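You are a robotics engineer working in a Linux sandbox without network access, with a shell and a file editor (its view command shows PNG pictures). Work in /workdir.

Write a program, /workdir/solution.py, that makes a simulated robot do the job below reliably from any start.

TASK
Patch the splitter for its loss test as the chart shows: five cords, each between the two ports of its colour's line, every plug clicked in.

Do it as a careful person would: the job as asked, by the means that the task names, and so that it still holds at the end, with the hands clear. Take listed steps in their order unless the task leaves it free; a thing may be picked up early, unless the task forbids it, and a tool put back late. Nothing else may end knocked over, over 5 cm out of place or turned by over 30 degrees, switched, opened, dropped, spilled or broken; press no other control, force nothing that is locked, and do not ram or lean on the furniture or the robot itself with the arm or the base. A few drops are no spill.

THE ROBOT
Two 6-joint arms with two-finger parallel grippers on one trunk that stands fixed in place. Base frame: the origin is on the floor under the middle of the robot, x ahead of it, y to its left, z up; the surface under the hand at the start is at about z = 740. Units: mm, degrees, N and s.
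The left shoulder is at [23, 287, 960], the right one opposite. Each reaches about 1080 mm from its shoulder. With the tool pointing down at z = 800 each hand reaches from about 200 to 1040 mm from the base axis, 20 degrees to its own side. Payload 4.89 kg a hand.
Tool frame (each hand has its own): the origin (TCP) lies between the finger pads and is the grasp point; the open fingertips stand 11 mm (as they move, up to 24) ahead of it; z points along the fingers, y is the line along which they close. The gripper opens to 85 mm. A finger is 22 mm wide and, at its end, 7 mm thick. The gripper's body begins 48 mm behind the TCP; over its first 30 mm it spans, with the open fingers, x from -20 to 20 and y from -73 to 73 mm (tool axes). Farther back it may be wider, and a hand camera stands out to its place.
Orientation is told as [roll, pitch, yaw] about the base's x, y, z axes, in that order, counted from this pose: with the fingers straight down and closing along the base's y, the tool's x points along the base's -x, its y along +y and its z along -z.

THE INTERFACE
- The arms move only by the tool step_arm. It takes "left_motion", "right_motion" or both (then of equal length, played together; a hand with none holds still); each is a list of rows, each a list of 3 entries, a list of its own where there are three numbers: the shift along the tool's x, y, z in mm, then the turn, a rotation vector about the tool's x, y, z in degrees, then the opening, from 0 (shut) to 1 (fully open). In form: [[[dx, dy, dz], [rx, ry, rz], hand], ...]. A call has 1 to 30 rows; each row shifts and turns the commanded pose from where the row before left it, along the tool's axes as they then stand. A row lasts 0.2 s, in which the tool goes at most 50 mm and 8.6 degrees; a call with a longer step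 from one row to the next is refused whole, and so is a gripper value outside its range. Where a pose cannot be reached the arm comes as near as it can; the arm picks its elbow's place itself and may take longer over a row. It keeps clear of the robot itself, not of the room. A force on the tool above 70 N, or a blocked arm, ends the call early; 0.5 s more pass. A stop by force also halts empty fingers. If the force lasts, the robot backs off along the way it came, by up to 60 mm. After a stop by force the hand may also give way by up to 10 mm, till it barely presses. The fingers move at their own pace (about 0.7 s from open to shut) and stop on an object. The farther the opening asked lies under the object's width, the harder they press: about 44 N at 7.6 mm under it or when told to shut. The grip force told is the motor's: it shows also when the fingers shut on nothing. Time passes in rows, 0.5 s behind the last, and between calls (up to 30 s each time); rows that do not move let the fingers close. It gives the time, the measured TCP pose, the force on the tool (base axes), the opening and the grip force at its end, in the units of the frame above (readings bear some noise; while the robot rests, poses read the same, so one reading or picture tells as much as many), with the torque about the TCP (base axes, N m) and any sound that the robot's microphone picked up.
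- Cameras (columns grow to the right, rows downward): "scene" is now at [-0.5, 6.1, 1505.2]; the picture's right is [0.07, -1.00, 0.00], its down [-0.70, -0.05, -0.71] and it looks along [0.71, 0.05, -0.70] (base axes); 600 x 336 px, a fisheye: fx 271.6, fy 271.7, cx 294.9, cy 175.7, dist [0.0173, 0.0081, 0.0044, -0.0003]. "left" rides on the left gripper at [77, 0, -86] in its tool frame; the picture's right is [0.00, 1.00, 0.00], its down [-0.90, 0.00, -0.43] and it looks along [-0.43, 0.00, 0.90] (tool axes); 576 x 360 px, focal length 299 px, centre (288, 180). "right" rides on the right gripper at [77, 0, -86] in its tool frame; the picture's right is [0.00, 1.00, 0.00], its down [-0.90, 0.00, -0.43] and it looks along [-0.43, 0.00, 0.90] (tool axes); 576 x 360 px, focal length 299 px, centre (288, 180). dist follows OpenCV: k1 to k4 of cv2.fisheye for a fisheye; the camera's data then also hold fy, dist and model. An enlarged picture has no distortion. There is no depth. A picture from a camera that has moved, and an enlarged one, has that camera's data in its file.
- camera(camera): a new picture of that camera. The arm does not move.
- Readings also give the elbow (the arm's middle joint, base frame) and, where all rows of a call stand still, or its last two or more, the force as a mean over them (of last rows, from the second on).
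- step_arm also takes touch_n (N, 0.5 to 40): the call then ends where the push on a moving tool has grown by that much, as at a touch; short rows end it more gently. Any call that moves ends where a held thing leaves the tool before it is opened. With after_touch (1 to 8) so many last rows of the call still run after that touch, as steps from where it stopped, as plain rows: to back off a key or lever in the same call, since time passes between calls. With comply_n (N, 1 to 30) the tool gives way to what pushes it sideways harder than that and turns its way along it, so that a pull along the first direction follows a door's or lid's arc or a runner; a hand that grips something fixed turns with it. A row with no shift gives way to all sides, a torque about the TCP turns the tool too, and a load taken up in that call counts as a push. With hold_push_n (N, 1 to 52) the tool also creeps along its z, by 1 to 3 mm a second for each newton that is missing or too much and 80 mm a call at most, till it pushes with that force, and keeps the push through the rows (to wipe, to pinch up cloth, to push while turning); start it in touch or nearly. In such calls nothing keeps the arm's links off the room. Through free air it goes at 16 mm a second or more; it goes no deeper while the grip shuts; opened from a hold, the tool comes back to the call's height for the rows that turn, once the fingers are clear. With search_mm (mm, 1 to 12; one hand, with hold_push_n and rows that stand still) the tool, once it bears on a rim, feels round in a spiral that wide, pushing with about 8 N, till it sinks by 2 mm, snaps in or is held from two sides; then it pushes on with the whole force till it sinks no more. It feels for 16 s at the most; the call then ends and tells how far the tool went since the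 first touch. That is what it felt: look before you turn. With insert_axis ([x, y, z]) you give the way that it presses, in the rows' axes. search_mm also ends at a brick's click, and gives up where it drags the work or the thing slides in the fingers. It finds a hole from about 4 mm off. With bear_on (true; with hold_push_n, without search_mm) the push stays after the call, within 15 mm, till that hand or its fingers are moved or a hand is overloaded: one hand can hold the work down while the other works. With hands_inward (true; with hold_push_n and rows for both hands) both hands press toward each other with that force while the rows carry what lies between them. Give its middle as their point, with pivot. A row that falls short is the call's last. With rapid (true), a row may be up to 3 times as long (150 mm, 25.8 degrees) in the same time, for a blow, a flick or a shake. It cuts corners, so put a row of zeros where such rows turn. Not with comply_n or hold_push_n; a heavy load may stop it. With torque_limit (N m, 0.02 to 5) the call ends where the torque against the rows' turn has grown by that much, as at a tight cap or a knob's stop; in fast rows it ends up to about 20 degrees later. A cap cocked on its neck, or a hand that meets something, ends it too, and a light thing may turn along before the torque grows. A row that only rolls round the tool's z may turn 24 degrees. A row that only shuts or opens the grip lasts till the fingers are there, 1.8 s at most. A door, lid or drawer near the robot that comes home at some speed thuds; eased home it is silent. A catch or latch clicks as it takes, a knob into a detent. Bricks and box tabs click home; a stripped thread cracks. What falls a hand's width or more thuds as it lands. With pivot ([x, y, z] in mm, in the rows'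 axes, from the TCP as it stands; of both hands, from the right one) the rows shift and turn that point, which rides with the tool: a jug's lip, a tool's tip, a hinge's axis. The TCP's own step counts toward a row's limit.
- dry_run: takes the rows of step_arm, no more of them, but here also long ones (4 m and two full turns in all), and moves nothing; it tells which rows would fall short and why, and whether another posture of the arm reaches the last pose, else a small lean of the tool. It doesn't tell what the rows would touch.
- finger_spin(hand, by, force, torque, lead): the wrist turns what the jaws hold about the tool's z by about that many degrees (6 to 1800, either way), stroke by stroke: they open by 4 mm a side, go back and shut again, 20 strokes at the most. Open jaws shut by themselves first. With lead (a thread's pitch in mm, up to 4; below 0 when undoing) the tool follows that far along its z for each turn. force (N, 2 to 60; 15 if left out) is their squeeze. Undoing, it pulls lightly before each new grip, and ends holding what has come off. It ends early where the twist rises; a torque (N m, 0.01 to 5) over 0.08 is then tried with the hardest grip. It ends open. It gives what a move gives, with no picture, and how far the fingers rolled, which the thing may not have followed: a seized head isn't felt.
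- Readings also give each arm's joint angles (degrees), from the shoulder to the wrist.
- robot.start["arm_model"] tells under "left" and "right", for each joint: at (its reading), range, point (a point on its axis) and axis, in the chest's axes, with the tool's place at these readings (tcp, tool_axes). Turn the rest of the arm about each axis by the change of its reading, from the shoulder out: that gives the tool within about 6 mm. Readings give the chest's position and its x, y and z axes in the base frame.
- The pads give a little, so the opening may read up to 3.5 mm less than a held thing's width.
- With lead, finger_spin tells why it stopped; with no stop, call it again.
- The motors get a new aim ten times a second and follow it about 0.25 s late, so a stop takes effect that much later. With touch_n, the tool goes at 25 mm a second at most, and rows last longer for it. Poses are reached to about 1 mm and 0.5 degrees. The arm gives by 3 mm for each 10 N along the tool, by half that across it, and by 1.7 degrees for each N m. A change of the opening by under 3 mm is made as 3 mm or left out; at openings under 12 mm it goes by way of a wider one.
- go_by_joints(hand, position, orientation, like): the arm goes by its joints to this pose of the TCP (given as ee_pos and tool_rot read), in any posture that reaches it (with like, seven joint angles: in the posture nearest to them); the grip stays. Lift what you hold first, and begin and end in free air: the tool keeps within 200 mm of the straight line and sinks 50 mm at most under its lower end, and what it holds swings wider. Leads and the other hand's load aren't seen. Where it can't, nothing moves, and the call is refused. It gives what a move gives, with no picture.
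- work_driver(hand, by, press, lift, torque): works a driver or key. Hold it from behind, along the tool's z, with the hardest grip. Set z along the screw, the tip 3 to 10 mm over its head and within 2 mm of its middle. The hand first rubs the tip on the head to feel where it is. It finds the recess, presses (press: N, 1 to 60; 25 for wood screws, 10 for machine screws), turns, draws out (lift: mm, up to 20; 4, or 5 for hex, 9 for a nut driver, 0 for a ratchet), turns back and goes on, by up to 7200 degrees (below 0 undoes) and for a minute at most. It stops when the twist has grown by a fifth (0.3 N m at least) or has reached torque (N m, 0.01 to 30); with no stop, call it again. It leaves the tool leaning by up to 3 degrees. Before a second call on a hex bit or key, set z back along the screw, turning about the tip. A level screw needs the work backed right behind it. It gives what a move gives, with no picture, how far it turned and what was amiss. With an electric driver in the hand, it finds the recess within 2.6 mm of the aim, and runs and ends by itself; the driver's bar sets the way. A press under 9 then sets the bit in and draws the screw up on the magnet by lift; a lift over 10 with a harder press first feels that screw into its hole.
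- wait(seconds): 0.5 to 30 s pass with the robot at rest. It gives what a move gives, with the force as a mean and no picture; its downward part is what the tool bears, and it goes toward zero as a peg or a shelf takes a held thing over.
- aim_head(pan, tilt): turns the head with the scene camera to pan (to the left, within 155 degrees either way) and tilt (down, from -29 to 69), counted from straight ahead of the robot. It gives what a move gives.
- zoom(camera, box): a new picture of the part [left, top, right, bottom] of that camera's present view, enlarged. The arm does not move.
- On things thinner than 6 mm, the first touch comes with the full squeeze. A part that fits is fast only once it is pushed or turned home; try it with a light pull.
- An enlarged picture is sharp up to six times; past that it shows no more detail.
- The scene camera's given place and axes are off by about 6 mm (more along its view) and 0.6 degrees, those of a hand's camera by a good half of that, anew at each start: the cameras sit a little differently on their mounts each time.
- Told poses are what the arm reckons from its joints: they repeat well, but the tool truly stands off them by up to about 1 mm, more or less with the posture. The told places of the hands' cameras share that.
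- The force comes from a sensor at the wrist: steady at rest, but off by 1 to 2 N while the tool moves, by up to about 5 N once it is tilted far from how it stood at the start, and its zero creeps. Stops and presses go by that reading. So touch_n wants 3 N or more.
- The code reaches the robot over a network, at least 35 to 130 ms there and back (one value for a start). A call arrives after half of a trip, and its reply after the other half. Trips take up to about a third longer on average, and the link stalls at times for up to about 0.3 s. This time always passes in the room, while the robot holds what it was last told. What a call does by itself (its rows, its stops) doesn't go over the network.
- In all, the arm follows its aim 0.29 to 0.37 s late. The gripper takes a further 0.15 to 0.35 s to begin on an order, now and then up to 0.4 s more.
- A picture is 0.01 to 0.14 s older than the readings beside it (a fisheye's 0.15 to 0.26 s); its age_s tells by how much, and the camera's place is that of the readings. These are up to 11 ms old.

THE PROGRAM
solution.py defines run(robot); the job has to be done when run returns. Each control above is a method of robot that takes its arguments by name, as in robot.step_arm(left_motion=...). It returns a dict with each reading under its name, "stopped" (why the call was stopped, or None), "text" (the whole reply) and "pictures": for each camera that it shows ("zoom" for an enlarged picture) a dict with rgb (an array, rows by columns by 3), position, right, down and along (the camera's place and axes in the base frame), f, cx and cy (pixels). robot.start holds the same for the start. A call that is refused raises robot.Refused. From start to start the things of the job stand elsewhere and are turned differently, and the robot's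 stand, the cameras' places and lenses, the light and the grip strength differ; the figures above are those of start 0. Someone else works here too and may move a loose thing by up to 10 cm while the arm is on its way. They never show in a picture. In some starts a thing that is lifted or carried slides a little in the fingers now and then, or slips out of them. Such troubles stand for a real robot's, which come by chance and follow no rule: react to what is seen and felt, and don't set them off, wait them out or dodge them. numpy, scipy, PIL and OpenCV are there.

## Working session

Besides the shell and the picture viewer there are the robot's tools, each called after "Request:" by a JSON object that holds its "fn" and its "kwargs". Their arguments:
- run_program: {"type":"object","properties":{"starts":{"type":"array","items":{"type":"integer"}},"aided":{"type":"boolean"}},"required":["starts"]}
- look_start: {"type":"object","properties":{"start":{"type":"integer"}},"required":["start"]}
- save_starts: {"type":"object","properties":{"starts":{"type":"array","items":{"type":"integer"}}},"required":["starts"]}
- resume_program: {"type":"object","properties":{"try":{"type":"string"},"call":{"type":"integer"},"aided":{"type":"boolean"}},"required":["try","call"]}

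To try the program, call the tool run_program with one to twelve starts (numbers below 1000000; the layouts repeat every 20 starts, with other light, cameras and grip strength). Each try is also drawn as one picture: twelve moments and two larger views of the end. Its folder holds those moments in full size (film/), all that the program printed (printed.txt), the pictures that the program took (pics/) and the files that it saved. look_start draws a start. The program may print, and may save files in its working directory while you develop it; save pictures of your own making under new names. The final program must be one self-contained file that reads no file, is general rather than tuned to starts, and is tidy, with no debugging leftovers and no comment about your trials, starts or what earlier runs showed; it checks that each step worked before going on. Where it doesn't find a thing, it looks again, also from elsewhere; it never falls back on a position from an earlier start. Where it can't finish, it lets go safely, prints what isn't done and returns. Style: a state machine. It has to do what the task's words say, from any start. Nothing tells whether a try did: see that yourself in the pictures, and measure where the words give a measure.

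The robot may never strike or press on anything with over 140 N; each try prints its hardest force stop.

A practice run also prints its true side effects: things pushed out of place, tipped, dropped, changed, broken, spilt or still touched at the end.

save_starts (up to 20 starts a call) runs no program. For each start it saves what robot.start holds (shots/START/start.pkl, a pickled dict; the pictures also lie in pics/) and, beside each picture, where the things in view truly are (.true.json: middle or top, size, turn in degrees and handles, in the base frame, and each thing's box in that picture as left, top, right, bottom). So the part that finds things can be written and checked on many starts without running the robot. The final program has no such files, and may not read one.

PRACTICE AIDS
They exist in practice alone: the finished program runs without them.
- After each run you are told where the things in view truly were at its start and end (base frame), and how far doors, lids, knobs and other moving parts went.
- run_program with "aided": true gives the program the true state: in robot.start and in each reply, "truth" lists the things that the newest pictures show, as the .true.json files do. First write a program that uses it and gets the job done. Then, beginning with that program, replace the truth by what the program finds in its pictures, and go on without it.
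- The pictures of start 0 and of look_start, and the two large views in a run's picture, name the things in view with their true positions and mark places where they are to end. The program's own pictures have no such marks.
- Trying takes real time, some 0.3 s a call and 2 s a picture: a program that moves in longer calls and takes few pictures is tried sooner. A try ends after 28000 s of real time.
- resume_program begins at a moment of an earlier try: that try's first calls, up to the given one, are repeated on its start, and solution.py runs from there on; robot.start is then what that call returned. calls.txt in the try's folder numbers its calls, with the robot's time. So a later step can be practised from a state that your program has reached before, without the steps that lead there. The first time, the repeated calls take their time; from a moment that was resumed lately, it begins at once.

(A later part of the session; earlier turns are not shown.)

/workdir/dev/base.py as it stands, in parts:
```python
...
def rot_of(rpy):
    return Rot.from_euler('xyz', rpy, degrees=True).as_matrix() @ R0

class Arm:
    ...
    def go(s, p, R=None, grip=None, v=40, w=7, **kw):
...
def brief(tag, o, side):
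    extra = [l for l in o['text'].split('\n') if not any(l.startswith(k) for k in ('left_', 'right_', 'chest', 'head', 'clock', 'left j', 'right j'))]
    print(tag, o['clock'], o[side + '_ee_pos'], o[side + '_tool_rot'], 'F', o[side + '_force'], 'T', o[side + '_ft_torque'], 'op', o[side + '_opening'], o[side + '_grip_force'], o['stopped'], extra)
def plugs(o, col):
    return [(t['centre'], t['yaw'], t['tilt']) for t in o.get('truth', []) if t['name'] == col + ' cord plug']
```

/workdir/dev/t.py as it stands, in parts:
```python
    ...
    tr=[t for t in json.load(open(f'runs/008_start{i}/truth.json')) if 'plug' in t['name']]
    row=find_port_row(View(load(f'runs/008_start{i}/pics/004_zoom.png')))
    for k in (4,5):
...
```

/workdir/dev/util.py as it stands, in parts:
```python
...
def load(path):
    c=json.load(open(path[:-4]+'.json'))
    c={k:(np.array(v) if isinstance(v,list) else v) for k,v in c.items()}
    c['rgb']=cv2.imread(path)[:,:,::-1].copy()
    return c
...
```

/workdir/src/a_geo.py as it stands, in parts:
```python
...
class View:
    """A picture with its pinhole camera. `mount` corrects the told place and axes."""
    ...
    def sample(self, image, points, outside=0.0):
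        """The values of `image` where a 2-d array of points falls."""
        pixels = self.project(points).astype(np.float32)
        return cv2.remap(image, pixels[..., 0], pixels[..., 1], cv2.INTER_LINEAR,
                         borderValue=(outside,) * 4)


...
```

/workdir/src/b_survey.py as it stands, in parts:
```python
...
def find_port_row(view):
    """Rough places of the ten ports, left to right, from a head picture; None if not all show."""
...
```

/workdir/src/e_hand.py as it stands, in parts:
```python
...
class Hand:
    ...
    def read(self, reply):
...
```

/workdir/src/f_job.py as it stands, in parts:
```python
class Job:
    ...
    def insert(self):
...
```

View /workdir/v/a.png

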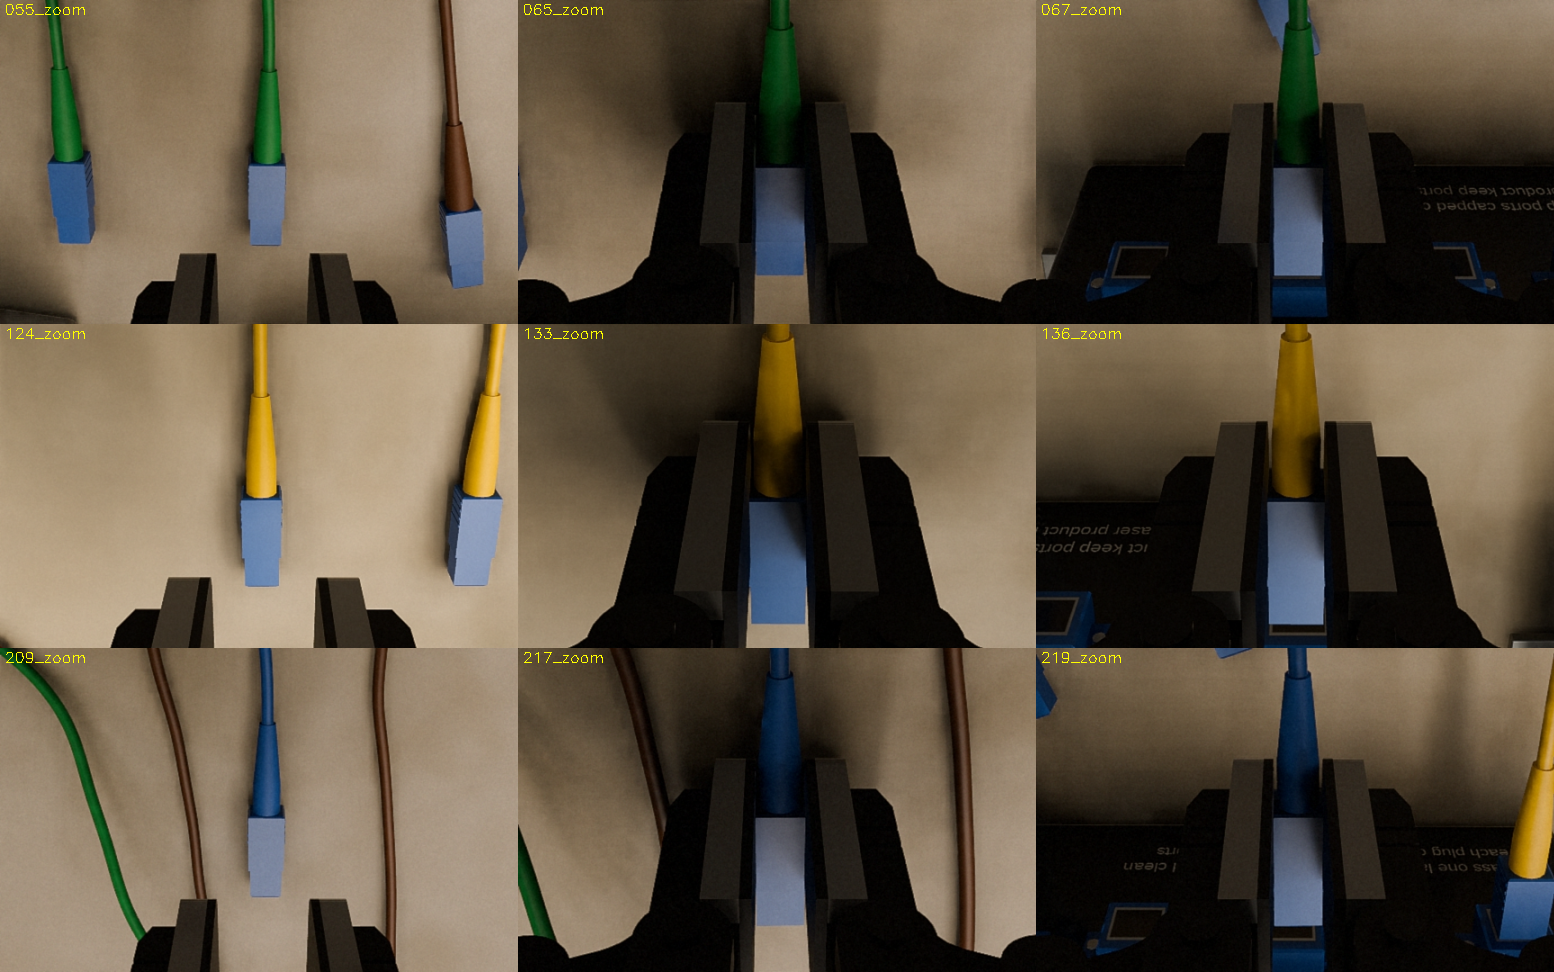

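```bash
cd /workdir && sed -n 168,200p runs/009_start0/calls.txt | cut -c1-260; cat dev/base.py | head -60
```

```text
168 229.1 s step_arm
169 230.0 s step_arm
170 231.8 s step_arm
171 232.8 s step_arm
172 235.9 s step_arm
173 235.9 s zoom
174 236.6 s zoom
175 240.2 s step_arm
176 240.3 s zoom
177 241.7 s step_arm
178 241.7 s zoom
179 244.7 s step_arm
180 245.6 s step_arm
181 246.4 s step_arm
182 248.8 s step_arm
183 249.6 s step_arm
184 251.0 s step_arm
185 251.1 s zoom
186 254.6 s step_arm
187 254.7 s zoom
188 256.5 s step_arm
189 257.5 s step_arm
190 258.4 s step_arm
191 260.6 s step_arm
192 262.0 s step_arm
193 263.3 s step_arm
194 264.2 s step_arm
195 265.8 s step_arm
196 268.2 s step_arm
197 278.8 s step_arm
198 280.4 s step_arm
199 285.0 s step_arm
200 285.1 s zoom
import math
import numpy as np
import cv2
from scipy.spatial.transform import Rotation as Rot

R0 = np.diag([-1.0, 1.0, -1.0])

def rot_of(rpy):
    return Rot.from_euler('xyz', rpy, degrees=True).as_matrix() @ R0

class Arm:
    def __init__(s, robot, side):
        s.r, s.side = robot, side
        s.take(robot.start)
        s.p, s.R = s.mp.copy(), s.mR.copy()
        s.grip = 1.0
    def take(s, o):
        s.o = o
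        s.mp = np.array(o[s.side + '_ee_pos'], float)
        s.mR = rot_of(o[s.side + '_tool_rot'])
    def rows(s, p, R, grip=None, v=40, w=7):
        if grip is not None: s.grip = grip
        rv = Rot.from_matrix(s.R.T @ R).as_rotvec(degrees=True)
        n = int(max(1, math.ceil(np.linalg.norm(p - s.p) / v), math.ceil(np.linalg.norm(rv) / w)))
        d = (np.array(p, float) - s.p) / n
        out = []
        for i in range(n):
            out.append([(s.R.T @ d).tolist(), (rv / n).tolist(), s.grip])
            s.p = s.p + d
            s.R = s.R @ Rot.from_rotvec(rv / n, degrees=True).as_matrix()
        return out
    def go(s, p, R=None, grip=None, v=40, w=7, **kw):
        rows = s.rows(np.array(p, float), s.R if R is None else R, grip, v, w)
        for i in range(0, len(rows), 30):
            o = s.r.step_arm(**{s.side + '_motion': rows[i:i + 30]}, **kw)
            s.take(o)
            if o['stopped']:
                s.p, s.R = s.mp.copy(), s.mR.copy()
                break
        return o

def brief(tag, o, side):
    extra = [l for l in o['text'].split('\n') if not any(l.startswith(k) for k in ('left_', 'right_', 'chest', 'head', 'clock', 'left j', 'right j'))]
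    print(tag, o['clock'], o[side + '_ee_pos'], o[side + '_tool_rot'], 'F', o[side + '_force'], 'T', o[side + '_ft_torque'], 'op', o[side + '_opening'], o[side + '_grip_force'], o['stopped'], extra)
def plugs(o, col):
    return [(t['centre'], t['yaw'], t['tilt']) for t in o.get('truth', []) if t['name'] == col + ' cord plug']
```

```bash
cd /workdir && cp solution.py dev/v0.py && cat dev/base.py > solution.py && cat >> solution.py <<'EOF'

def run(robot):
    a = Arm(robot, 'right'); a.grip = 0.0
    brief('s', a.o, 'right')
    o = robot.zoom(camera='right', box=[192,150,384,270]); print(plugs(o,'blue'))
    print([ (t['name'], t.get('centre'), t.get('handles')) for t in o['truth'] if 'split' in t['name'] or 'port' in t['name']])
    p = a.p.copy()
    for k in range(1, 26):
        o = a.go(p + [k*1.0, 0, 0])
        print(k, o['right_ee_pos'], o['right_tool_rot'], o['right_force'], o['right_ft_torque'], 'snap' in o['text'])
        if 'snap' in o['text'] or abs(o['right_force'][0]) > 48: break
        if k % 4 == 0:
            o = robot.zoom(camera='right', box=[192,150,384,270]); print(plugs(o,'blue'))
    o = robot.zoom(camera='right', box=[192,150,384,270]); print(plugs(o,'blue'))
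EOF
```

```text
(no output)
```

Request:
{"fn": "resume_program", "kwargs": {"try": "009_start0", "call": 190, "aided": true}}

```text
start 0: the program ran to its end; ended at 272 s after 21 calls; force stops 0; side effects: st blue cord a is still touched; picture: runs/010_start0/film.png
truly, at the start (base frame, mm): yellow test cord middle [622.0, 73.0, 742.0]; yellow cord plug middle [741.0, 79.0, 744.0], turned -100.0 degrees; yellow cord plug middle [732.0, 28.0, 744.0], turned -100.0 degrees; blue test cord middle [598.0, -170.0, 742.0]; blue cord plug middle [701.0, -111.0, 744.0], turned -73.0 degrees; blue cord plug middle [716.0, -161.0, 744.0], turned -73.0 degrees; orange test cord middle [672.0, 181.0, 742.0]; orange cord plug middle [787.0, 170.0, 744.0], turned -108.0 degrees; orange cord plug middle [771.0, 120.0, 744.0], turned -108.0 degrees; green test cord middle [687.0, -203.0, 742.0]; green cord plug middle [793.0, -150.0, 744.0], turned -81.0 degrees; green cord plug middle [802.0, -201.0, 744.0], turned -81.0 degrees; brown test cord middle [681.0, -108.0, 742.0]; brown cord plug middle [780.0, -47.0, 744.0], turned -69.0 degrees; brown cord plug middle [797.0, -96.0, 744.0], turned -70.0 degrees; teal sample bobbin middle [680.0, -625.0, 758.0], turned 180.0 degrees
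truly, at the end (base frame, mm): yellow test cord middle [722.0, 84.0, 766.0]; yellow cord plug middle [832.0, 150.0, 789.0], turned -90.0 degrees; yellow cord plug middle [832.0, 22.0, 788.0], turned -90.0 degrees; blue test cord middle [730.0, -133.0, 764.0]; blue cord plug middle [831.0, -26.0, 788.0], turned -90.0 degrees; blue cord plug middle [832.0, -232.0, 788.0], turned -90.0 degrees; orange test cord middle [672.0, 181.0, 742.0]; orange cord plug middle [787.0, 170.0, 744.0], turned -108.0 degrees; orange cord plug middle [771.0, 120.0, 744.0], turned -108.0 degrees; green test cord middle [733.0, -196.0, 765.0]; green cord plug middle [832.0, -90.0, 788.0], turned -90.0 degrees; green cord plug middle [832.0, -296.0, 788.0], turned -90.0 degrees; brown test cord middle [683.0, -112.0, 743.0]; brown cord plug middle [780.0, -47.0, 744.0], turned -69.0 degrees; brown cord plug middle [797.0, -96.0, 744.0], turned -69.0 degrees; patching chart middle [1100.0, -91.0, 873.0], turned -92.0 degrees
s 258.4 [821.3, -26.8, 809.2] [0.0, -0.1, -0.1] F [0.6, 0.9, 0.0] T [-0.13, 0.1, 0.0] op 9.1 43.9 None []
[([819.0, -27.0, 788.0], -90.0, 90), ([832.0, -232.0, 788.0], -90.0, 91)]
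[]
1 [822.4, -26.9, 809.2] [0.0, -0.1, -0.1] [0.5, 0.5, -0.3] [-0.08, 0.08, 0.0] False
2 [823.4, -26.7, 809.2] [0.0, -0.1, -0.1] [1.0, 0.5, -0.8] [-0.07, 0.15, 0.01] False
3 [824.2, -26.3, 809.5] [0.1, -0.1, 0.0] [-0.6, 1.4, 0.7] [-0.02, 0.03, 0.03] False
4 [824.6, -26.7, 809.5] [0.0, 0.0, -0.1] [-1.9, 0.6, 0.3] [0.0, 0.05, 0.02] False
[([823.0, -26.0, 788.0], -90.0, 90), ([832.0, -232.0, 788.0], -90.0, 91)]
5 [825.7, -26.2, 809.6] [0.0, 0.1, -0.1] [-4.3, 0.6, 0.8] [-0.08, 0.06, 0.0] False
6 [826.2, -26.2, 809.6] [0.0, 0.1, -0.1] [-5.5, -0.3, 2.7] [-0.04, 0.14, -0.01] False
7 [826.3, -26.1, 809.7] [0.0, 0.2, -0.1] [-6.2, -0.3, 1.3] [-0.05, 0.15, 0.0] False
8 [826.8, -26.1, 809.7] [0.0, 0.3, -0.1] [-9.8, -1.0, 2.7] [-0.08, 0.12, -0.03] False
[([825.0, -26.0, 788.0], -90.0, 90), ([832.0, -232.0, 788.0], -90.0, 91)]
9 [827.8, -26.0, 809.6] [-0.1, 0.4, -0.1] [-11.8, -1.4, 3.6] [-0.08, 0.21, -0.04] False
10 [828.0, -26.0, 809.6] [-0.1, 0.5, -0.1] [-13.3, -1.6, 4.2] [-0.09, 0.2, -0.04] False
11 [828.4, -26.2, 809.8] [-0.1, 0.6, -0.1] [-15.1, -2.3, 4.9] [-0.03, 0.3, -0.04] False
12 [828.5, -26.3, 809.8] [0.0, 0.7, 0.0] [-15.3, -0.1, 4.4] [0.0, 0.33, 0.0] False
[([826.0, -26.0, 788.0], -90.0, 89), ([832.0, -232.0, 788.0], -90.0, 91)]
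13 [828.9, -26.1, 809.9] [-0.1, 0.8, -0.1] [-18.3, -2.6, 5.6] [-0.06, 0.36, -0.06] False
14 [829.8, -26.3, 810.0] [-0.1, 0.9, -0.1] [-21.2, -0.8, 6.0] [-0.11, 0.38, -0.03] False
15 [831.7, -26.1, 809.8] [-0.1, 0.7, -0.1] [-16.2, -1.8, 4.7] [-0.15, 0.32, -0.04] False
16 [833.0, -26.1, 809.7] [0.0, 0.7, 0.0] [-16.4, 0.1, 3.9] [-0.06, 0.24, 0.0] True
[([831.0, -26.0, 788.0], -90.0, 89), ([832.0, -232.0, 788.0], -90.0, 91)]
```

```bash
cd /workdir && cat dev/util.py; ls runs/008_start20 runs/008_start20/pics; python3 - <<'EOF'
import json
t=json.load(open('runs/008_start20/truth.json'))
print(type(t), (t if isinstance(t,list) else list(t.items()))[:2])
EOF
ls shots/0 shots/0/pics; ls -la --time-style=full-iso runs/009_start0/pics | sed -n '4p;$p'; nproc
```

```text
import json, pickle, numpy as np, cv2
def load(path):
    c=json.load(open(path[:-4]+'.json'))
    c={k:(np.array(v) if isinstance(v,list) else v) for k,v in c.items()}
    c['rgb']=cv2.imread(path)[:,:,::-1].copy()
    return c
def start(i): return pickle.load(open(f'/workdir/shots/{i}/start.pkl','rb'))
def ray(c,u,v):
    if c.get('model')=='fisheye':
        K=np.array([[c['f'],0,c['cx']],[0,c['fy'],c['cy']],[0,0,1]])
        x,y=cv2.fisheye.undistortPoints(np.array([[[u,v]]],float),K,np.array(c['dist'],float))[0,0]
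    else: x,y=(u-c['cx'])/c['f'],(v-c['cy'])/c['f']
    d=c['right']*x+c['down']*y+c['along']; return d/np.linalg.norm(d)
def onz(c,u,v,z):
    d=ray(c,u,v); return c['position']+d*(z-c['position'][2])/d[2]
def tri(obs):
    A=np.zeros((3,3));b=np.zeros(3)
    for c,u,v in obs:
        d=ray(c,u,v);P=np.eye(3)-np.outer(d,d);A+=P;b+=P@c['position']
    return np.linalg.solve(A,b)
runs/008_start20:
calls.txt
film
film.png
pics
printed.txt
solution.py
truth.json

runs/008_start20/pics:
000_left.json
000_left.png
000_right.json
000_right.png
000_scene.json
000_scene.png
003_scene.json
003_scene.png
004_zoom.json
004_zoom.png
005_zoom.json
005_zoom.png
006_zoom.json
006_zoom.png
<class 'list'> [{'name': 'yellow test cord', 'centre': [622.0, 73.0, 742.0], 'corners': [[710.0, 31.0, 744.0], [719.0, 83.0, 744.0], [553.0, 104.0, 741.0], [546.0, 67.0, 741.0]], 'top_z': 744.0}, {'name': 'yellow cord plug', 'centre': [741.0, 79.0, 744.0], 'size': [9.0, 8.0, 49.0], 'yaw': -100.0, 'tilt': 90, 'foot_top_z': [740.0, 748.0]}]
shots/0:
pics
start.pkl

shots/0/pics:
000_left.json
000_left.png
000_left.true.json
000_right.json
000_right.png
000_right.true.json
000_scene.json
000_scene.png
000_scene.true.json
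-rw-r--r-- 1 agent agent    194 1970-01-01 00:00:00.000000000 +0000 000_left.json
-rw-r--r-- 1 agent agent 305885 1970-01-01 00:00:00.000000000 +0000 237_zoom.png
2
```

```bash
cd /workdir && cat > dev/lay.py <<'EOF'
import json, numpy as np, cv2
ims=[]
C=dict(yellow=(0,200,230),blue=(200,80,0),orange=(0,120,255),green=(0,150,0),brown=(30,60,110))
for i in range(20):
    T=[]
    for cam in ('scene',):
        T+=json.load(open(f'shots/{i}/pics/000_{cam}.true.json')) if isinstance(json.load(open(f'shots/{i}/pics/000_{cam}.true.json')),list) else json.load(open(f'shots/{i}/pics/000_{cam}.true.json'))['things']
    for cam in ('left','right'):
        j=json.load(open(f'shots/{i}/pics/000_{cam}.true.json'))
        T+=j if isinstance(j,list) else j['things']
    ch=[t for t in T if 'chart' in t['name']]
    im=np.full((230,390,3),255,np.uint8)
    if not ch: ims.append(im); continue
    cx,cy=ch[0]['centre'][:2]
    px=cx-254; ly=cy+241
    P=lambda x,y:(int(60+(ly-y)*0.6),int(10+(px-x)*0.6))
    for r in (0,128,176,208,240,272,382,414,446,478): cv2.circle(im,P(px,ly-r),3,(0,0,0),-1)
    for t in T:
        c=t['name'].split()[0]
        if 'plug' in t['name']:
            x,y=t['centre'][:2]; a=np.radians(t['yaw']+90)
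            cv2.line(im,P(x-26*np.cos(a),y-26*np.sin(a)),P(x+22*np.cos(a),y+22*np.sin(a)),C[c],4)
        elif 'test cord' in t['name']:
            cv2.polylines(im,[np.array([P(*q[:2]) for q in t['corners']])],True,C[c],1)
    cv2.putText(im,f'{i} x{px:.0f} y{ly:.0f}',(200,222),0,0.5,(0,0,0))
    cv2.rectangle(im,(0,0),(389,229),(128,128,128))
    ims.append(im)
cv2.imwrite('v/a.png',np.vstack([np.hstack(ims[k:k+4]) for k in range(0,20,4)]))
EOF
python3 dev/lay.py
```

```text
(no output)
```

View /workdir/v/a.png

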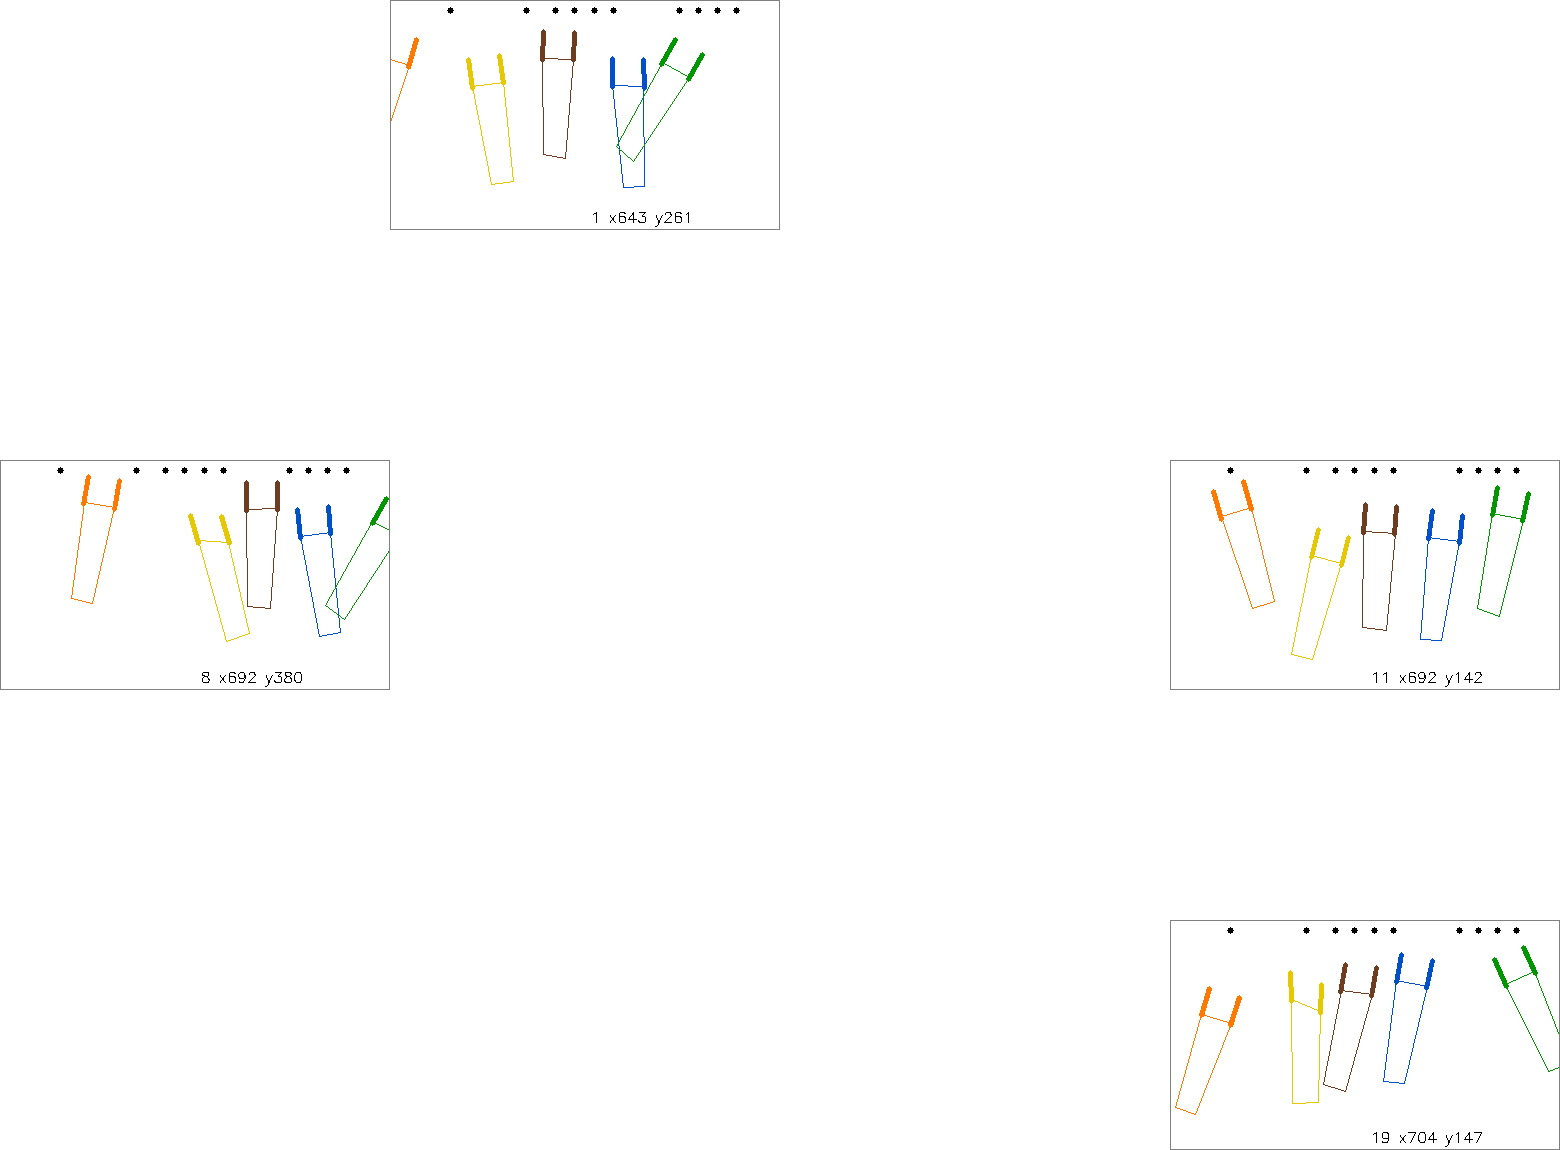

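```bash
cd /workdir && cat > dev/lay.py <<'EOF'
import sys; sys.path.insert(0,'dev')
from util import *
exec(open('src/a_geo.py').read()+open('src/b_survey.py').read())
ims=[]
for i in range(20,32):
    v=View(load(f'runs/008_start{i}/pics/004_zoom.png'))
    p=find_port_row(v)
    a,r=np.mgrid[-30:340:1.5,-130:600:1.5]
    pts=np.stack([p[3,0]-a,p[2,1]+176-r,np.full(a.shape,743.)],-1)
    im=v.sample(v.rgb,pts)[:,:,::-1].clip(0,255).astype(np.uint8).copy()
    for rr in (0,128,176,208,240,272,382,414,446,478): cv2.circle(im,(int((rr+130)/1.5),20),3,(0,0,255),-1)
    cv2.putText(im,f'{i} x{p[3,0]:.0f} y{p[0,1]:.0f}',(5,240),0,0.5,(255,255,255))
    ims.append(im)
cv2.imwrite('v/a.png',np.vstack([np.hstack(ims[k:k+3]) for k in range(0,12,3)]))
EOF
python3 dev/lay.py
```

```text
(no output)
```

View /workdir/v/a.png

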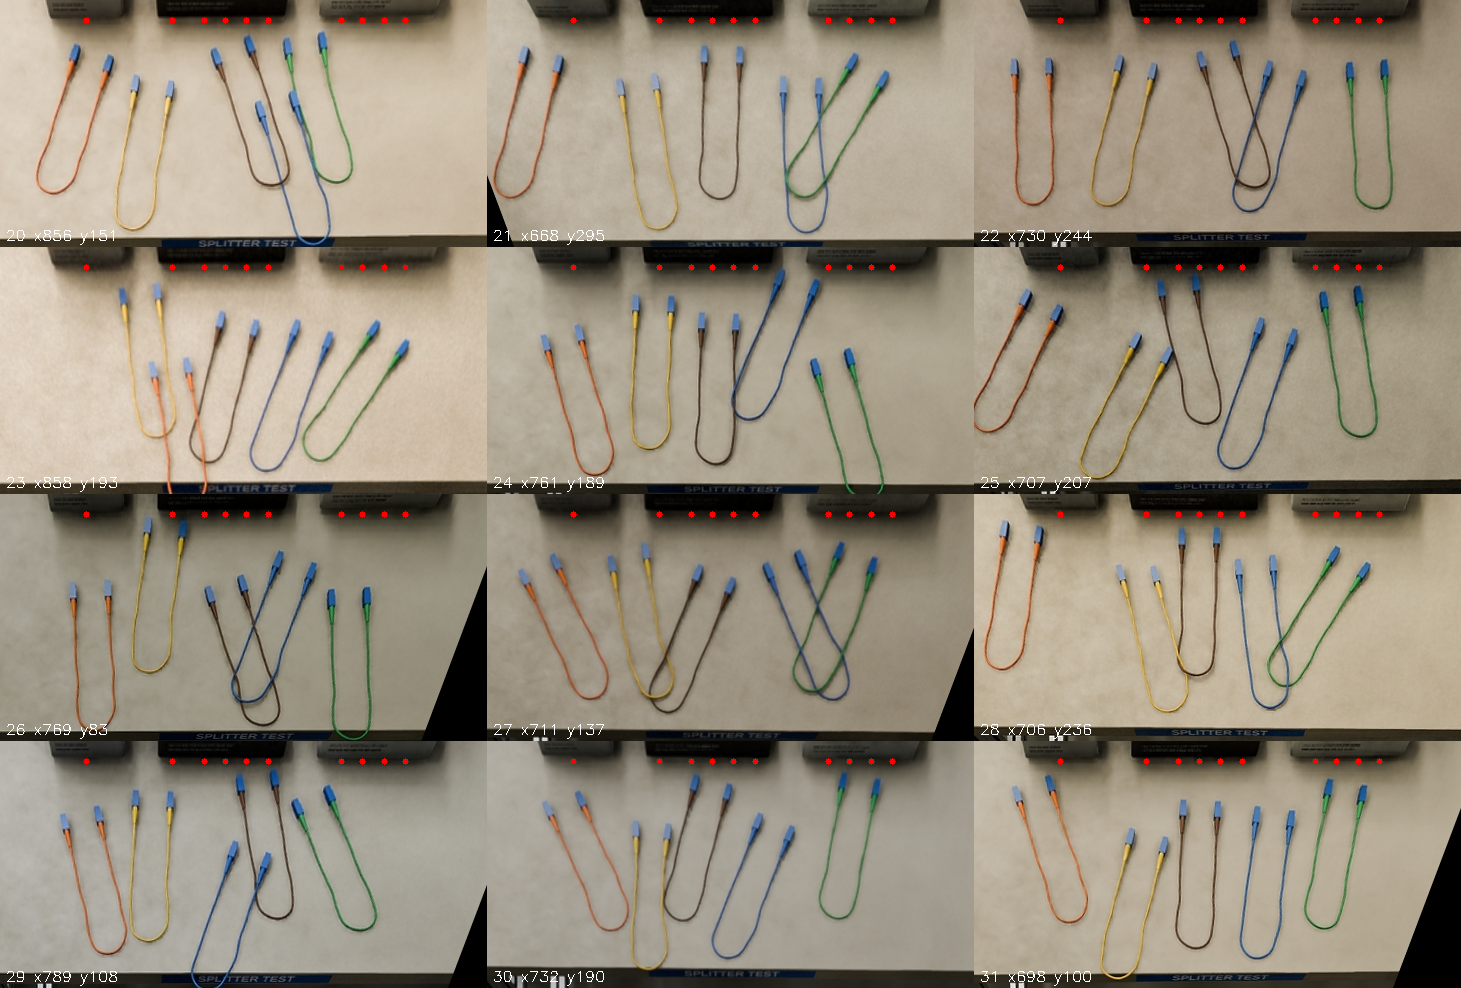

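```bash
cd /workdir && cat dev/base.py > solution.py && cat >> solution.py <<'EOF'

def run(robot):
    a = Arm(robot, 'right'); a.grip = 0.0
    def step(d, tag):
        o = a.go(a.p + np.array(d, float))
        print(tag, o['right_ee_pos'], o['right_force'], [l for l in o['text'].split('\n') if 'heard' in l or 'stopped' in l])
        return o
    for k in range(3): step([1.5,0,0], 'more')
    o = robot.zoom(camera='right', box=[192,150,384,270]); print(plugs(o,'blue'))
    for k in range(26):
        o = step([-1.2,0,0], 'pull')
        if o['right_ee_pos'][0] < 822: break
    o = robot.zoom(camera='right', box=[192,150,384,270]); print(plugs(o,'blue'))
    step([-6,0,0], 'out')
    for k in range(16):
        o = step([2.0,0,0], 'push')
        if 'snap' in o['text']: break
    for k in range(3): step([1.5,0,0], 'more')
    o = robot.zoom(camera='right', box=[192,150,384,270]); print(plugs(o,'blue'))
EOF
```

```text
(no output)
```

Request:
{"fn": "resume_program", "kwargs": {"try": "010_start0", "call": 210, "aided": true}}

```text
start 0: the program ran to its end; ended at 301 s after 38 calls; force stops 0; side effects: st blue cord a is still touched; picture: runs/011_start0/film.png
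truly, at the start (base frame, mm): yellow test cord middle [622.0, 73.0, 742.0]; yellow cord plug middle [741.0, 79.0, 744.0], turned -100.0 degrees; yellow cord plug middle [732.0, 28.0, 744.0], turned -100.0 degrees; blue test cord middle [598.0, -170.0, 742.0]; blue cord plug middle [701.0, -111.0, 744.0], turned -73.0 degrees; blue cord plug middle [716.0, -161.0, 744.0], turned -73.0 degrees; orange test cord middle [672.0, 181.0, 742.0]; orange cord plug middle [787.0, 170.0, 744.0], turned -108.0 degrees; orange cord plug middle [771.0, 120.0, 744.0], turned -108.0 degrees; green test cord middle [687.0, -203.0, 742.0]; green cord plug middle [793.0, -150.0, 744.0], turned -81.0 degrees; green cord plug middle [802.0, -201.0, 744.0], turned -81.0 degrees; brown test cord middle [681.0, -108.0, 742.0]; brown cord plug middle [780.0, -47.0, 744.0], turned -69.0 degrees; brown cord plug middle [797.0, -96.0, 744.0], turned -70.0 degrees; teal sample bobbin middle [680.0, -625.0, 758.0], turned 180.0 degrees
truly, at the end (base frame, mm): yellow test cord middle [722.0, 84.0, 766.0]; yellow cord plug middle [832.0, 150.0, 789.0], turned -90.0 degrees; yellow cord plug middle [832.0, 22.0, 788.0], turned -90.0 degrees; blue test cord middle [731.0, -132.0, 764.0]; blue cord plug middle [832.0, -26.0, 788.0], turned -90.0 degrees; orange test cord middle [672.0, 181.0, 742.0]; orange cord plug middle [787.0, 170.0, 744.0], turned -108.0 degrees; orange cord plug middle [771.0, 120.0, 744.0], turned -108.0 degrees; green test cord middle [733.0, -196.0, 765.0]; green cord plug middle [832.0, -90.0, 788.0], turned -90.0 degrees; brown test cord middle [683.0, -112.0, 743.0]; brown cord plug middle [780.0, -47.0, 744.0], turned -69.0 degrees; brown cord plug middle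 [797.0, -96.0, 744.0], turned -69.0 degrees; patching chart middle [1100.0, -91.0, 873.0], turned -92.0 degrees; folded blue t-shirt middle [606.0, 659.0, 788.0], turned -90.0 degrees; folded blue t-shirt middle [612.0, 660.0, 769.0], turned -89.0 degrees
more [834.1, -26.1, 809.8] [-17.2, -2.2, 4.6] []
more [834.3, -26.1, 809.9] [-23.0, -1.4, 5.2] []
more [834.6, -26.0, 809.6] [-25.2, -3.0, 6.1] []
[([832.0, -26.0, 788.0], -90.0, 90)]
pull [834.6, -26.1, 809.6] [-21.8, -0.1, 3.6] []
pull [834.5, -26.1, 809.6] [-19.3, -1.7, 3.0] []
pull [834.5, -26.1, 809.5] [-13.6, -0.9, 2.1] []
pull [834.4, -26.1, 809.5] [-10.5, -0.3, 1.5] []
pull [834.3, -26.1, 809.5] [-7.1, 0.1, 1.0] []
pull [834.3, -26.1, 809.4] [-3.6, 1.0, 0.9] []
pull [834.2, -26.1, 809.4] [-0.2, 1.2, -0.1] []
pull [834.1, -26.1, 809.4] [2.9, 1.3, -0.4] []
pull [834.0, -26.4, 809.2] [8.8, 2.5, -1.2] []
pull [833.8, -26.4, 809.1] [12.8, 3.0, -2.2] []
pull [833.7, -26.4, 809.0] [15.3, 3.5, -3.0] []
pull [833.6, -26.5, 809.0] [17.7, 3.9, -4.3] []
pull [831.9, -26.5, 809.2] [16.1, 4.1, -3.5] []
pull [830.5, -26.5, 809.0] [16.2, 4.7, -3.3] []
pull [830.0, -26.3, 808.9] [17.9, 4.4, -4.0] []
pull [823.1, -26.5, 808.8] [1.0, 0.3, -0.3] ['heard: pop']
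pull [821.9, -26.4, 809.1] [0.5, 0.7, 0.0] []
[([820.0, -26.0, 788.0], -90.0, 91)]
out [815.9, -26.5, 808.9] [1.1, 0.3, -0.1] []
push [817.9, -26.4, 808.7] [0.6, 0.3, 0.0] []
push [819.7, -26.5, 808.7] [0.3, 0.6, 0.5] []
push [821.9, -26.2, 808.7] [0.4, 0.8, 0.6] []
push [823.8, -26.5, 808.7] [0.1, 0.8, 0.0] []
push [825.4, -26.2, 809.3] [-2.0, 0.7, 2.0] []
push [826.0, -26.3, 809.2] [-4.4, -0.4, 1.2] []
push [827.3, -26.2, 809.3] [-10.2, -1.8, 1.9] []
push [827.8, -26.3, 809.7] [-11.2, -1.9, 2.4] []
push [828.9, -26.2, 809.6] [-16.8, -2.2, 4.2] []
push [830.0, -26.2, 809.7] [-20.3, -1.2, 5.7] []
push [832.8, -26.1, 809.6] [-16.9, -2.6, 5.6] ['heard: snap']
more [833.8, -26.2, 809.5] [-16.8, -0.6, 2.8] []
more [834.5, -26.1, 809.6] [-20.9, -2.8, 5.7] []
more [834.7, -26.2, 809.6] [-25.4, -1.6, 6.9] []
[([832.0, -26.0, 788.0], -90.0, 90)]
```

```bash
tail -5 /workdir/runs/010_start0/calls.txt
```

```text
207 269.4 s step_arm
208 270.3 s step_arm
209 271.1 s step_arm
210 271.9 s step_arm
211 272.0 s zoom
```

```bash
cd /workdir && cat dev/base.py > solution.py && cat >> solution.py <<'EOF'

def run(robot):
    L = Arm(robot, 'left'); R = Arm(robot, 'right')
    L.go([560, 150, 1000], rot_of([0,0,90]), grip=15/85)
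    R.go([560, -250, 1080], rot_of([0,0,90]) )
    R.go([560, -130, 1130], rot_of([0,-55,90]) )
    o = robot.zoom(camera='right', box=[96,40,480,280]); brief('a', o, 'left')
    L.go([560, 150, 1000], rot_of([0,0,0]))
    o = robot.zoom(camera='right', box=[96,40,480,280]); brief('b', o, 'left')
    L.go([560, 150, 1000], rot_of([0,0,-90]))
    o = robot.zoom(camera='right', box=[96,40,480,280]); brief('b', o, 'left')
    R.go([500, -450, 1080], rot_of([0,0,0]) )
    L.go([650, 60, 880], rot_of([0,-35,0]), grip=1.0)
    o = robot.camera(camera='left')
    R.go([650, -230, 880], rot_of([0,-35,0]), grip=1.0)
    o = robot.camera(camera='right')
EOF
```

```text
(no output)
```

Request:
{"fn": "resume_program", "kwargs": {"try": "009_start0", "call": 2}}

```text
start 0: the program crashed; ended at 13 s after 4 calls; force stops 0; side effects: none; picture: runs/012_start0/film.png
truly, at the start (base frame, mm): yellow test cord middle [622.0, 73.0, 742.0]; yellow cord plug middle [741.0, 79.0, 744.0], turned -100.0 degrees; yellow cord plug middle [732.0, 28.0, 744.0], turned -100.0 degrees; blue test cord middle [598.0, -170.0, 742.0]; blue cord plug middle [701.0, -111.0, 744.0], turned -73.0 degrees; blue cord plug middle [716.0, -161.0, 744.0], turned -73.0 degrees; orange test cord middle [672.0, 181.0, 742.0]; orange cord plug middle [787.0, 170.0, 744.0], turned -108.0 degrees; orange cord plug middle [771.0, 120.0, 744.0], turned -108.0 degrees; green test cord middle [687.0, -203.0, 742.0]; green cord plug middle [793.0, -150.0, 744.0], turned -81.0 degrees; green cord plug middle [802.0, -201.0, 744.0], turned -81.0 degrees; brown test cord middle [681.0, -108.0, 742.0]; brown cord plug middle [780.0, -47.0, 744.0], turned -69.0 degrees; brown cord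 plug middle [797.0, -96.0, 744.0], turned -70.0 degrees; teal sample bobbin middle [680.0, -625.0, 758.0], turned 180.0 degrees
truly, at the end (base frame, mm): yellow test cord middle [622.0, 73.0, 742.0]; yellow cord plug middle [741.0, 79.0, 744.0], turned -100.0 degrees; yellow cord plug middle [732.0, 28.0, 744.0], turned -100.0 degrees; blue test cord middle [598.0, -170.0, 742.0]; blue cord plug middle [701.0, -111.0, 744.0], turned -73.0 degrees; blue cord plug middle [716.0, -161.0, 744.0], turned -73.0 degrees; orange test cord middle [672.0, 181.0, 742.0]; orange cord plug middle [787.0, 170.0, 744.0], turned -108.0 degrees; orange cord plug middle [771.0, 120.0, 744.0], turned -108.0 degrees; green test cord middle [687.0, -203.0, 742.0]; green cord plug middle [793.0, -150.0, 744.0], turned -81.0 degrees; green cord plug middle [802.0, -201.0, 744.0], turned -81.0 degrees; brown test cord middle [681.0, -108.0, 742.0]
Traceback (most recent call last):
  File "solution.py", line 53, in run
    o = robot.zoom(camera='right', box=[96,40,480,280]); brief('a', o, 'left')
                                                         ~~~~~^^^^^^^^^^^^^^^^
  File "solution.py", line 44, in brief
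    print(tag, o['clock'], o[side + '_ee_pos'], o[side + '_tool_rot'], 'F', o[side + '_force'], 'T', o[side + '_ft_torque'], 'op', o[side + '_opening'], o[side + '_grip_force'], o['stopped'], extra)
               ~^^^^^^^^^
KeyError: 'clock'
```

```bash
cd /workdir && sed -i "s/brief('\([ab]\)', o, 'left')/brief('\1', L.o, 'left')/" solution.py && tail -16 solution.py | head -8
```

```text
def run(robot):
    L = Arm(robot, 'left'); R = Arm(robot, 'right')
    L.go([560, 150, 1000], rot_of([0,0,90]), grip=15/85)
    R.go([560, -250, 1080], rot_of([0,0,90]) )
    R.go([560, -130, 1130], rot_of([0,-55,90]) )
    o = robot.zoom(camera='right', box=[96,40,480,280]); brief('a', L.o, 'left')
    L.go([560, 150, 1000], rot_of([0,0,0]))
```

Request:
{"fn": "resume_program", "kwargs": {"try": "009_start0", "call": 2}}

```text
start 0: the program ran to its end; ended at 29 s after 13 calls; force stops 0; side effects: none; picture: runs/013_start0/film.png
truly, at the start (base frame, mm): yellow test cord middle [622.0, 73.0, 742.0]; yellow cord plug middle [741.0, 79.0, 744.0], turned -100.0 degrees; yellow cord plug middle [732.0, 28.0, 744.0], turned -100.0 degrees; blue test cord middle [598.0, -170.0, 742.0]; blue cord plug middle [701.0, -111.0, 744.0], turned -73.0 degrees; blue cord plug middle [716.0, -161.0, 744.0], turned -73.0 degrees; orange test cord middle [672.0, 181.0, 742.0]; orange cord plug middle [787.0, 170.0, 744.0], turned -108.0 degrees; orange cord plug middle [771.0, 120.0, 744.0], turned -108.0 degrees; green test cord middle [687.0, -203.0, 742.0]; green cord plug middle [793.0, -150.0, 744.0], turned -81.0 degrees; green cord plug middle [802.0, -201.0, 744.0], turned -81.0 degrees; brown test cord middle [681.0, -108.0, 742.0]; brown cord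 plug middle [780.0, -47.0, 744.0], turned -69.0 degrees; brown cord plug middle [797.0, -96.0, 744.0], turned -70.0 degrees; teal sample bobbin middle [680.0, -625.0, 758.0], turned 180.0 degrees
truly, at the end (base frame, mm): yellow test cord middle [622.0, 73.0, 742.0]; yellow cord plug middle [741.0, 79.0, 744.0], turned -100.0 degrees; yellow cord plug middle [732.0, 28.0, 744.0], turned -100.0 degrees; blue test cord middle [598.0, -170.0, 742.0]; blue cord plug middle [701.0, -111.0, 744.0], turned -73.0 degrees; blue cord plug middle [716.0, -161.0, 744.0], turned -73.0 degrees; orange test cord middle [672.0, 181.0, 742.0]; orange cord plug middle [787.0, 170.0, 744.0], turned -108.0 degrees; orange cord plug middle [771.0, 120.0, 744.0], turned -108.0 degrees; green test cord middle [687.0, -203.0, 742.0]; green cord plug middle [793.0, -150.0, 744.0], turned -81.0 degrees; green cord plug middle [802.0, -201.0, 744.0], turned -81.0 degrees; brown test cord middle [681.0, -108.0, 742.0]; brown cord plug middle [780.0, -47.0, 744.0], turned -69.0 degrees; brown cord plug middle [797.0, -96.0, 744.0], turned -70.0 degrees
a 7.4 [560.0, 149.3, 999.6] [0.1, -0.4, 89.9] F [0.2, 0.0, -0.2] T [-0.02, 0.05, 0.0] op 14.8 0.0 None []
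b 16.2 [559.8, 149.8, 999.7] [0.0, -0.2, -0.2] F [0.0, 0.5, 0.8] T [-0.07, 0.01, 0.0] op 14.8 0.1 None []
b 19.5 [560.2, 149.7, 999.5] [0.2, 0.0, -89.9] F [-0.3, -0.2, 0.5] T [0.02, -0.04, 0.01] op 14.8 0.0 None []
```

```bash
cd /workdir && ls runs/013_start0/pics/*.png; cat > dev/sil.py <<'EOF'
import sys,glob; sys.path.insert(0,'dev')
from util import *
exec(open('src/a_geo.py').read())
fs=sorted(glob.glob('runs/013_start0/pics/*zoom.png'))
ims=[]
for f,yaw in zip(fs[:2],(90,0)):
    v=View(load(f),np.array([-1.36,-1.03,-8,0,0,0]))
    h,a=np.mgrid[190:-10:-0.4,-130:110:0.4]
    pts=np.stack([560+a,np.full(a.shape,149.5),999.6-24.5+h],-1)
    im=v.sample(v.rgb,pts)[:,:,::-1]; im=(255*(im/255).clip(0,1)**0.6).astype(np.uint8).copy()
    for k in range(0,190,20):
        cv2.line(im,(0,int((190-k)/.4)),(600,int((190-k)/.4)),(0,255,0),1); cv2.putText(im,str(k),(0,int((190-k)/.4)),0,.4,(0,255,255))
    for k in range(-120,110,20):
        cv2.line(im,(int((k+130)/.4),0),(int((k+130)/.4),500),(0,255,0),1); cv2.putText(im,str(k),(int((k+130)/.4),495),0,.4,(0,255,255))
    ims.append(im)
a=[cv2.resize(cv2.imread(f),(600,375)) for f in sorted(glob.glob('runs/013_start0/pics/0*[lr]*t.png'))[-2:]]
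cv2.imwrite('v/a.png',np.vstack([np.hstack(ims),np.hstack(a)]))
EOF
python3 dev/sil.py
```

```text
runs/013_start0/pics/008_zoom.png
runs/013_start0/pics/010_zoom.png
runs/013_start0/pics/013_zoom.png
runs/013_start0/pics/017_left.png
runs/013_start0/pics/019_right.png
```

View /workdir/v/a.png

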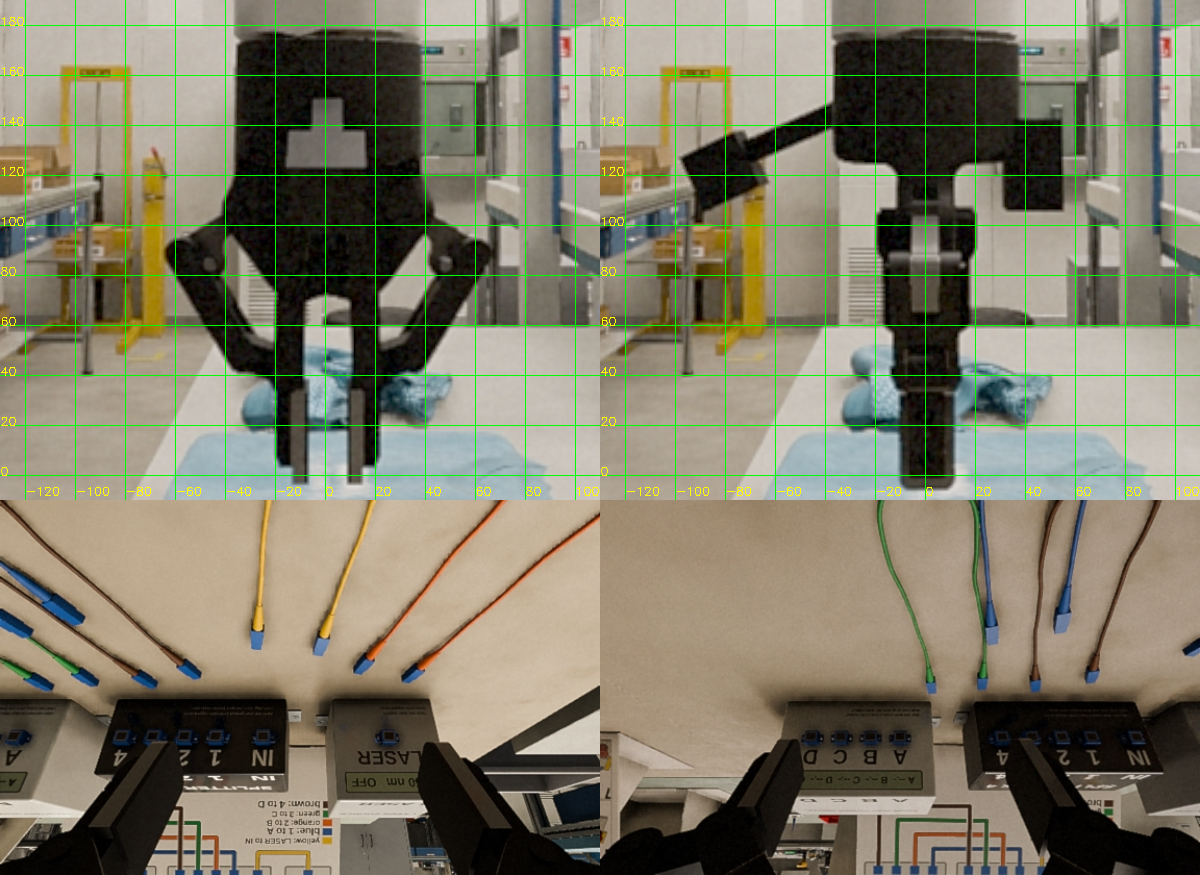

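```bash
cd /workdir && cat > dev/sil.py <<'EOF'
import sys,glob; sys.path.insert(0,'dev')
from util import *
exec(open('src/a_geo.py').read())
ims=[]
for f,m,y0 in (('runs/013_start0/pics/017_left.png',[0.97,1.25,10.32,.21,-.37,.12],230),('runs/013_start0/pics/019_right.png',[-1.36,-1.03,-8,0.03,-.08,.1],0)):
    v=View(load(f),np.array(m))
    h,a=np.mgrid[130:-10:-0.5,0:420:0.35]
    pts=np.stack([np.full(a.shape,854.),y0-a,740+h],-1)
    im=v.sample(v.rgb,pts)[:,:,::-1]; im=(255*(im/255).clip(0,1)**0.6).astype(np.uint8).copy()
    for k in range(0,130,20):
        cv2.line(im,(0,int((130-k)/.5)),(1200,int((130-k)/.5)),(0,255,0),1); cv2.putText(im,str(k),(0,int((130-k)/.5)),0,.4,(0,255,255))
    for k in range(0,420,20):
        cv2.putText(im,'|'+str(150-(y0-k)),(int(k/.35),275),0,.4,(0,0,255))
    ims.append(im)
cv2.imwrite('v/a.png',np.vstack(ims))
EOF
python3 dev/sil.py
```

```text
(no output)
```

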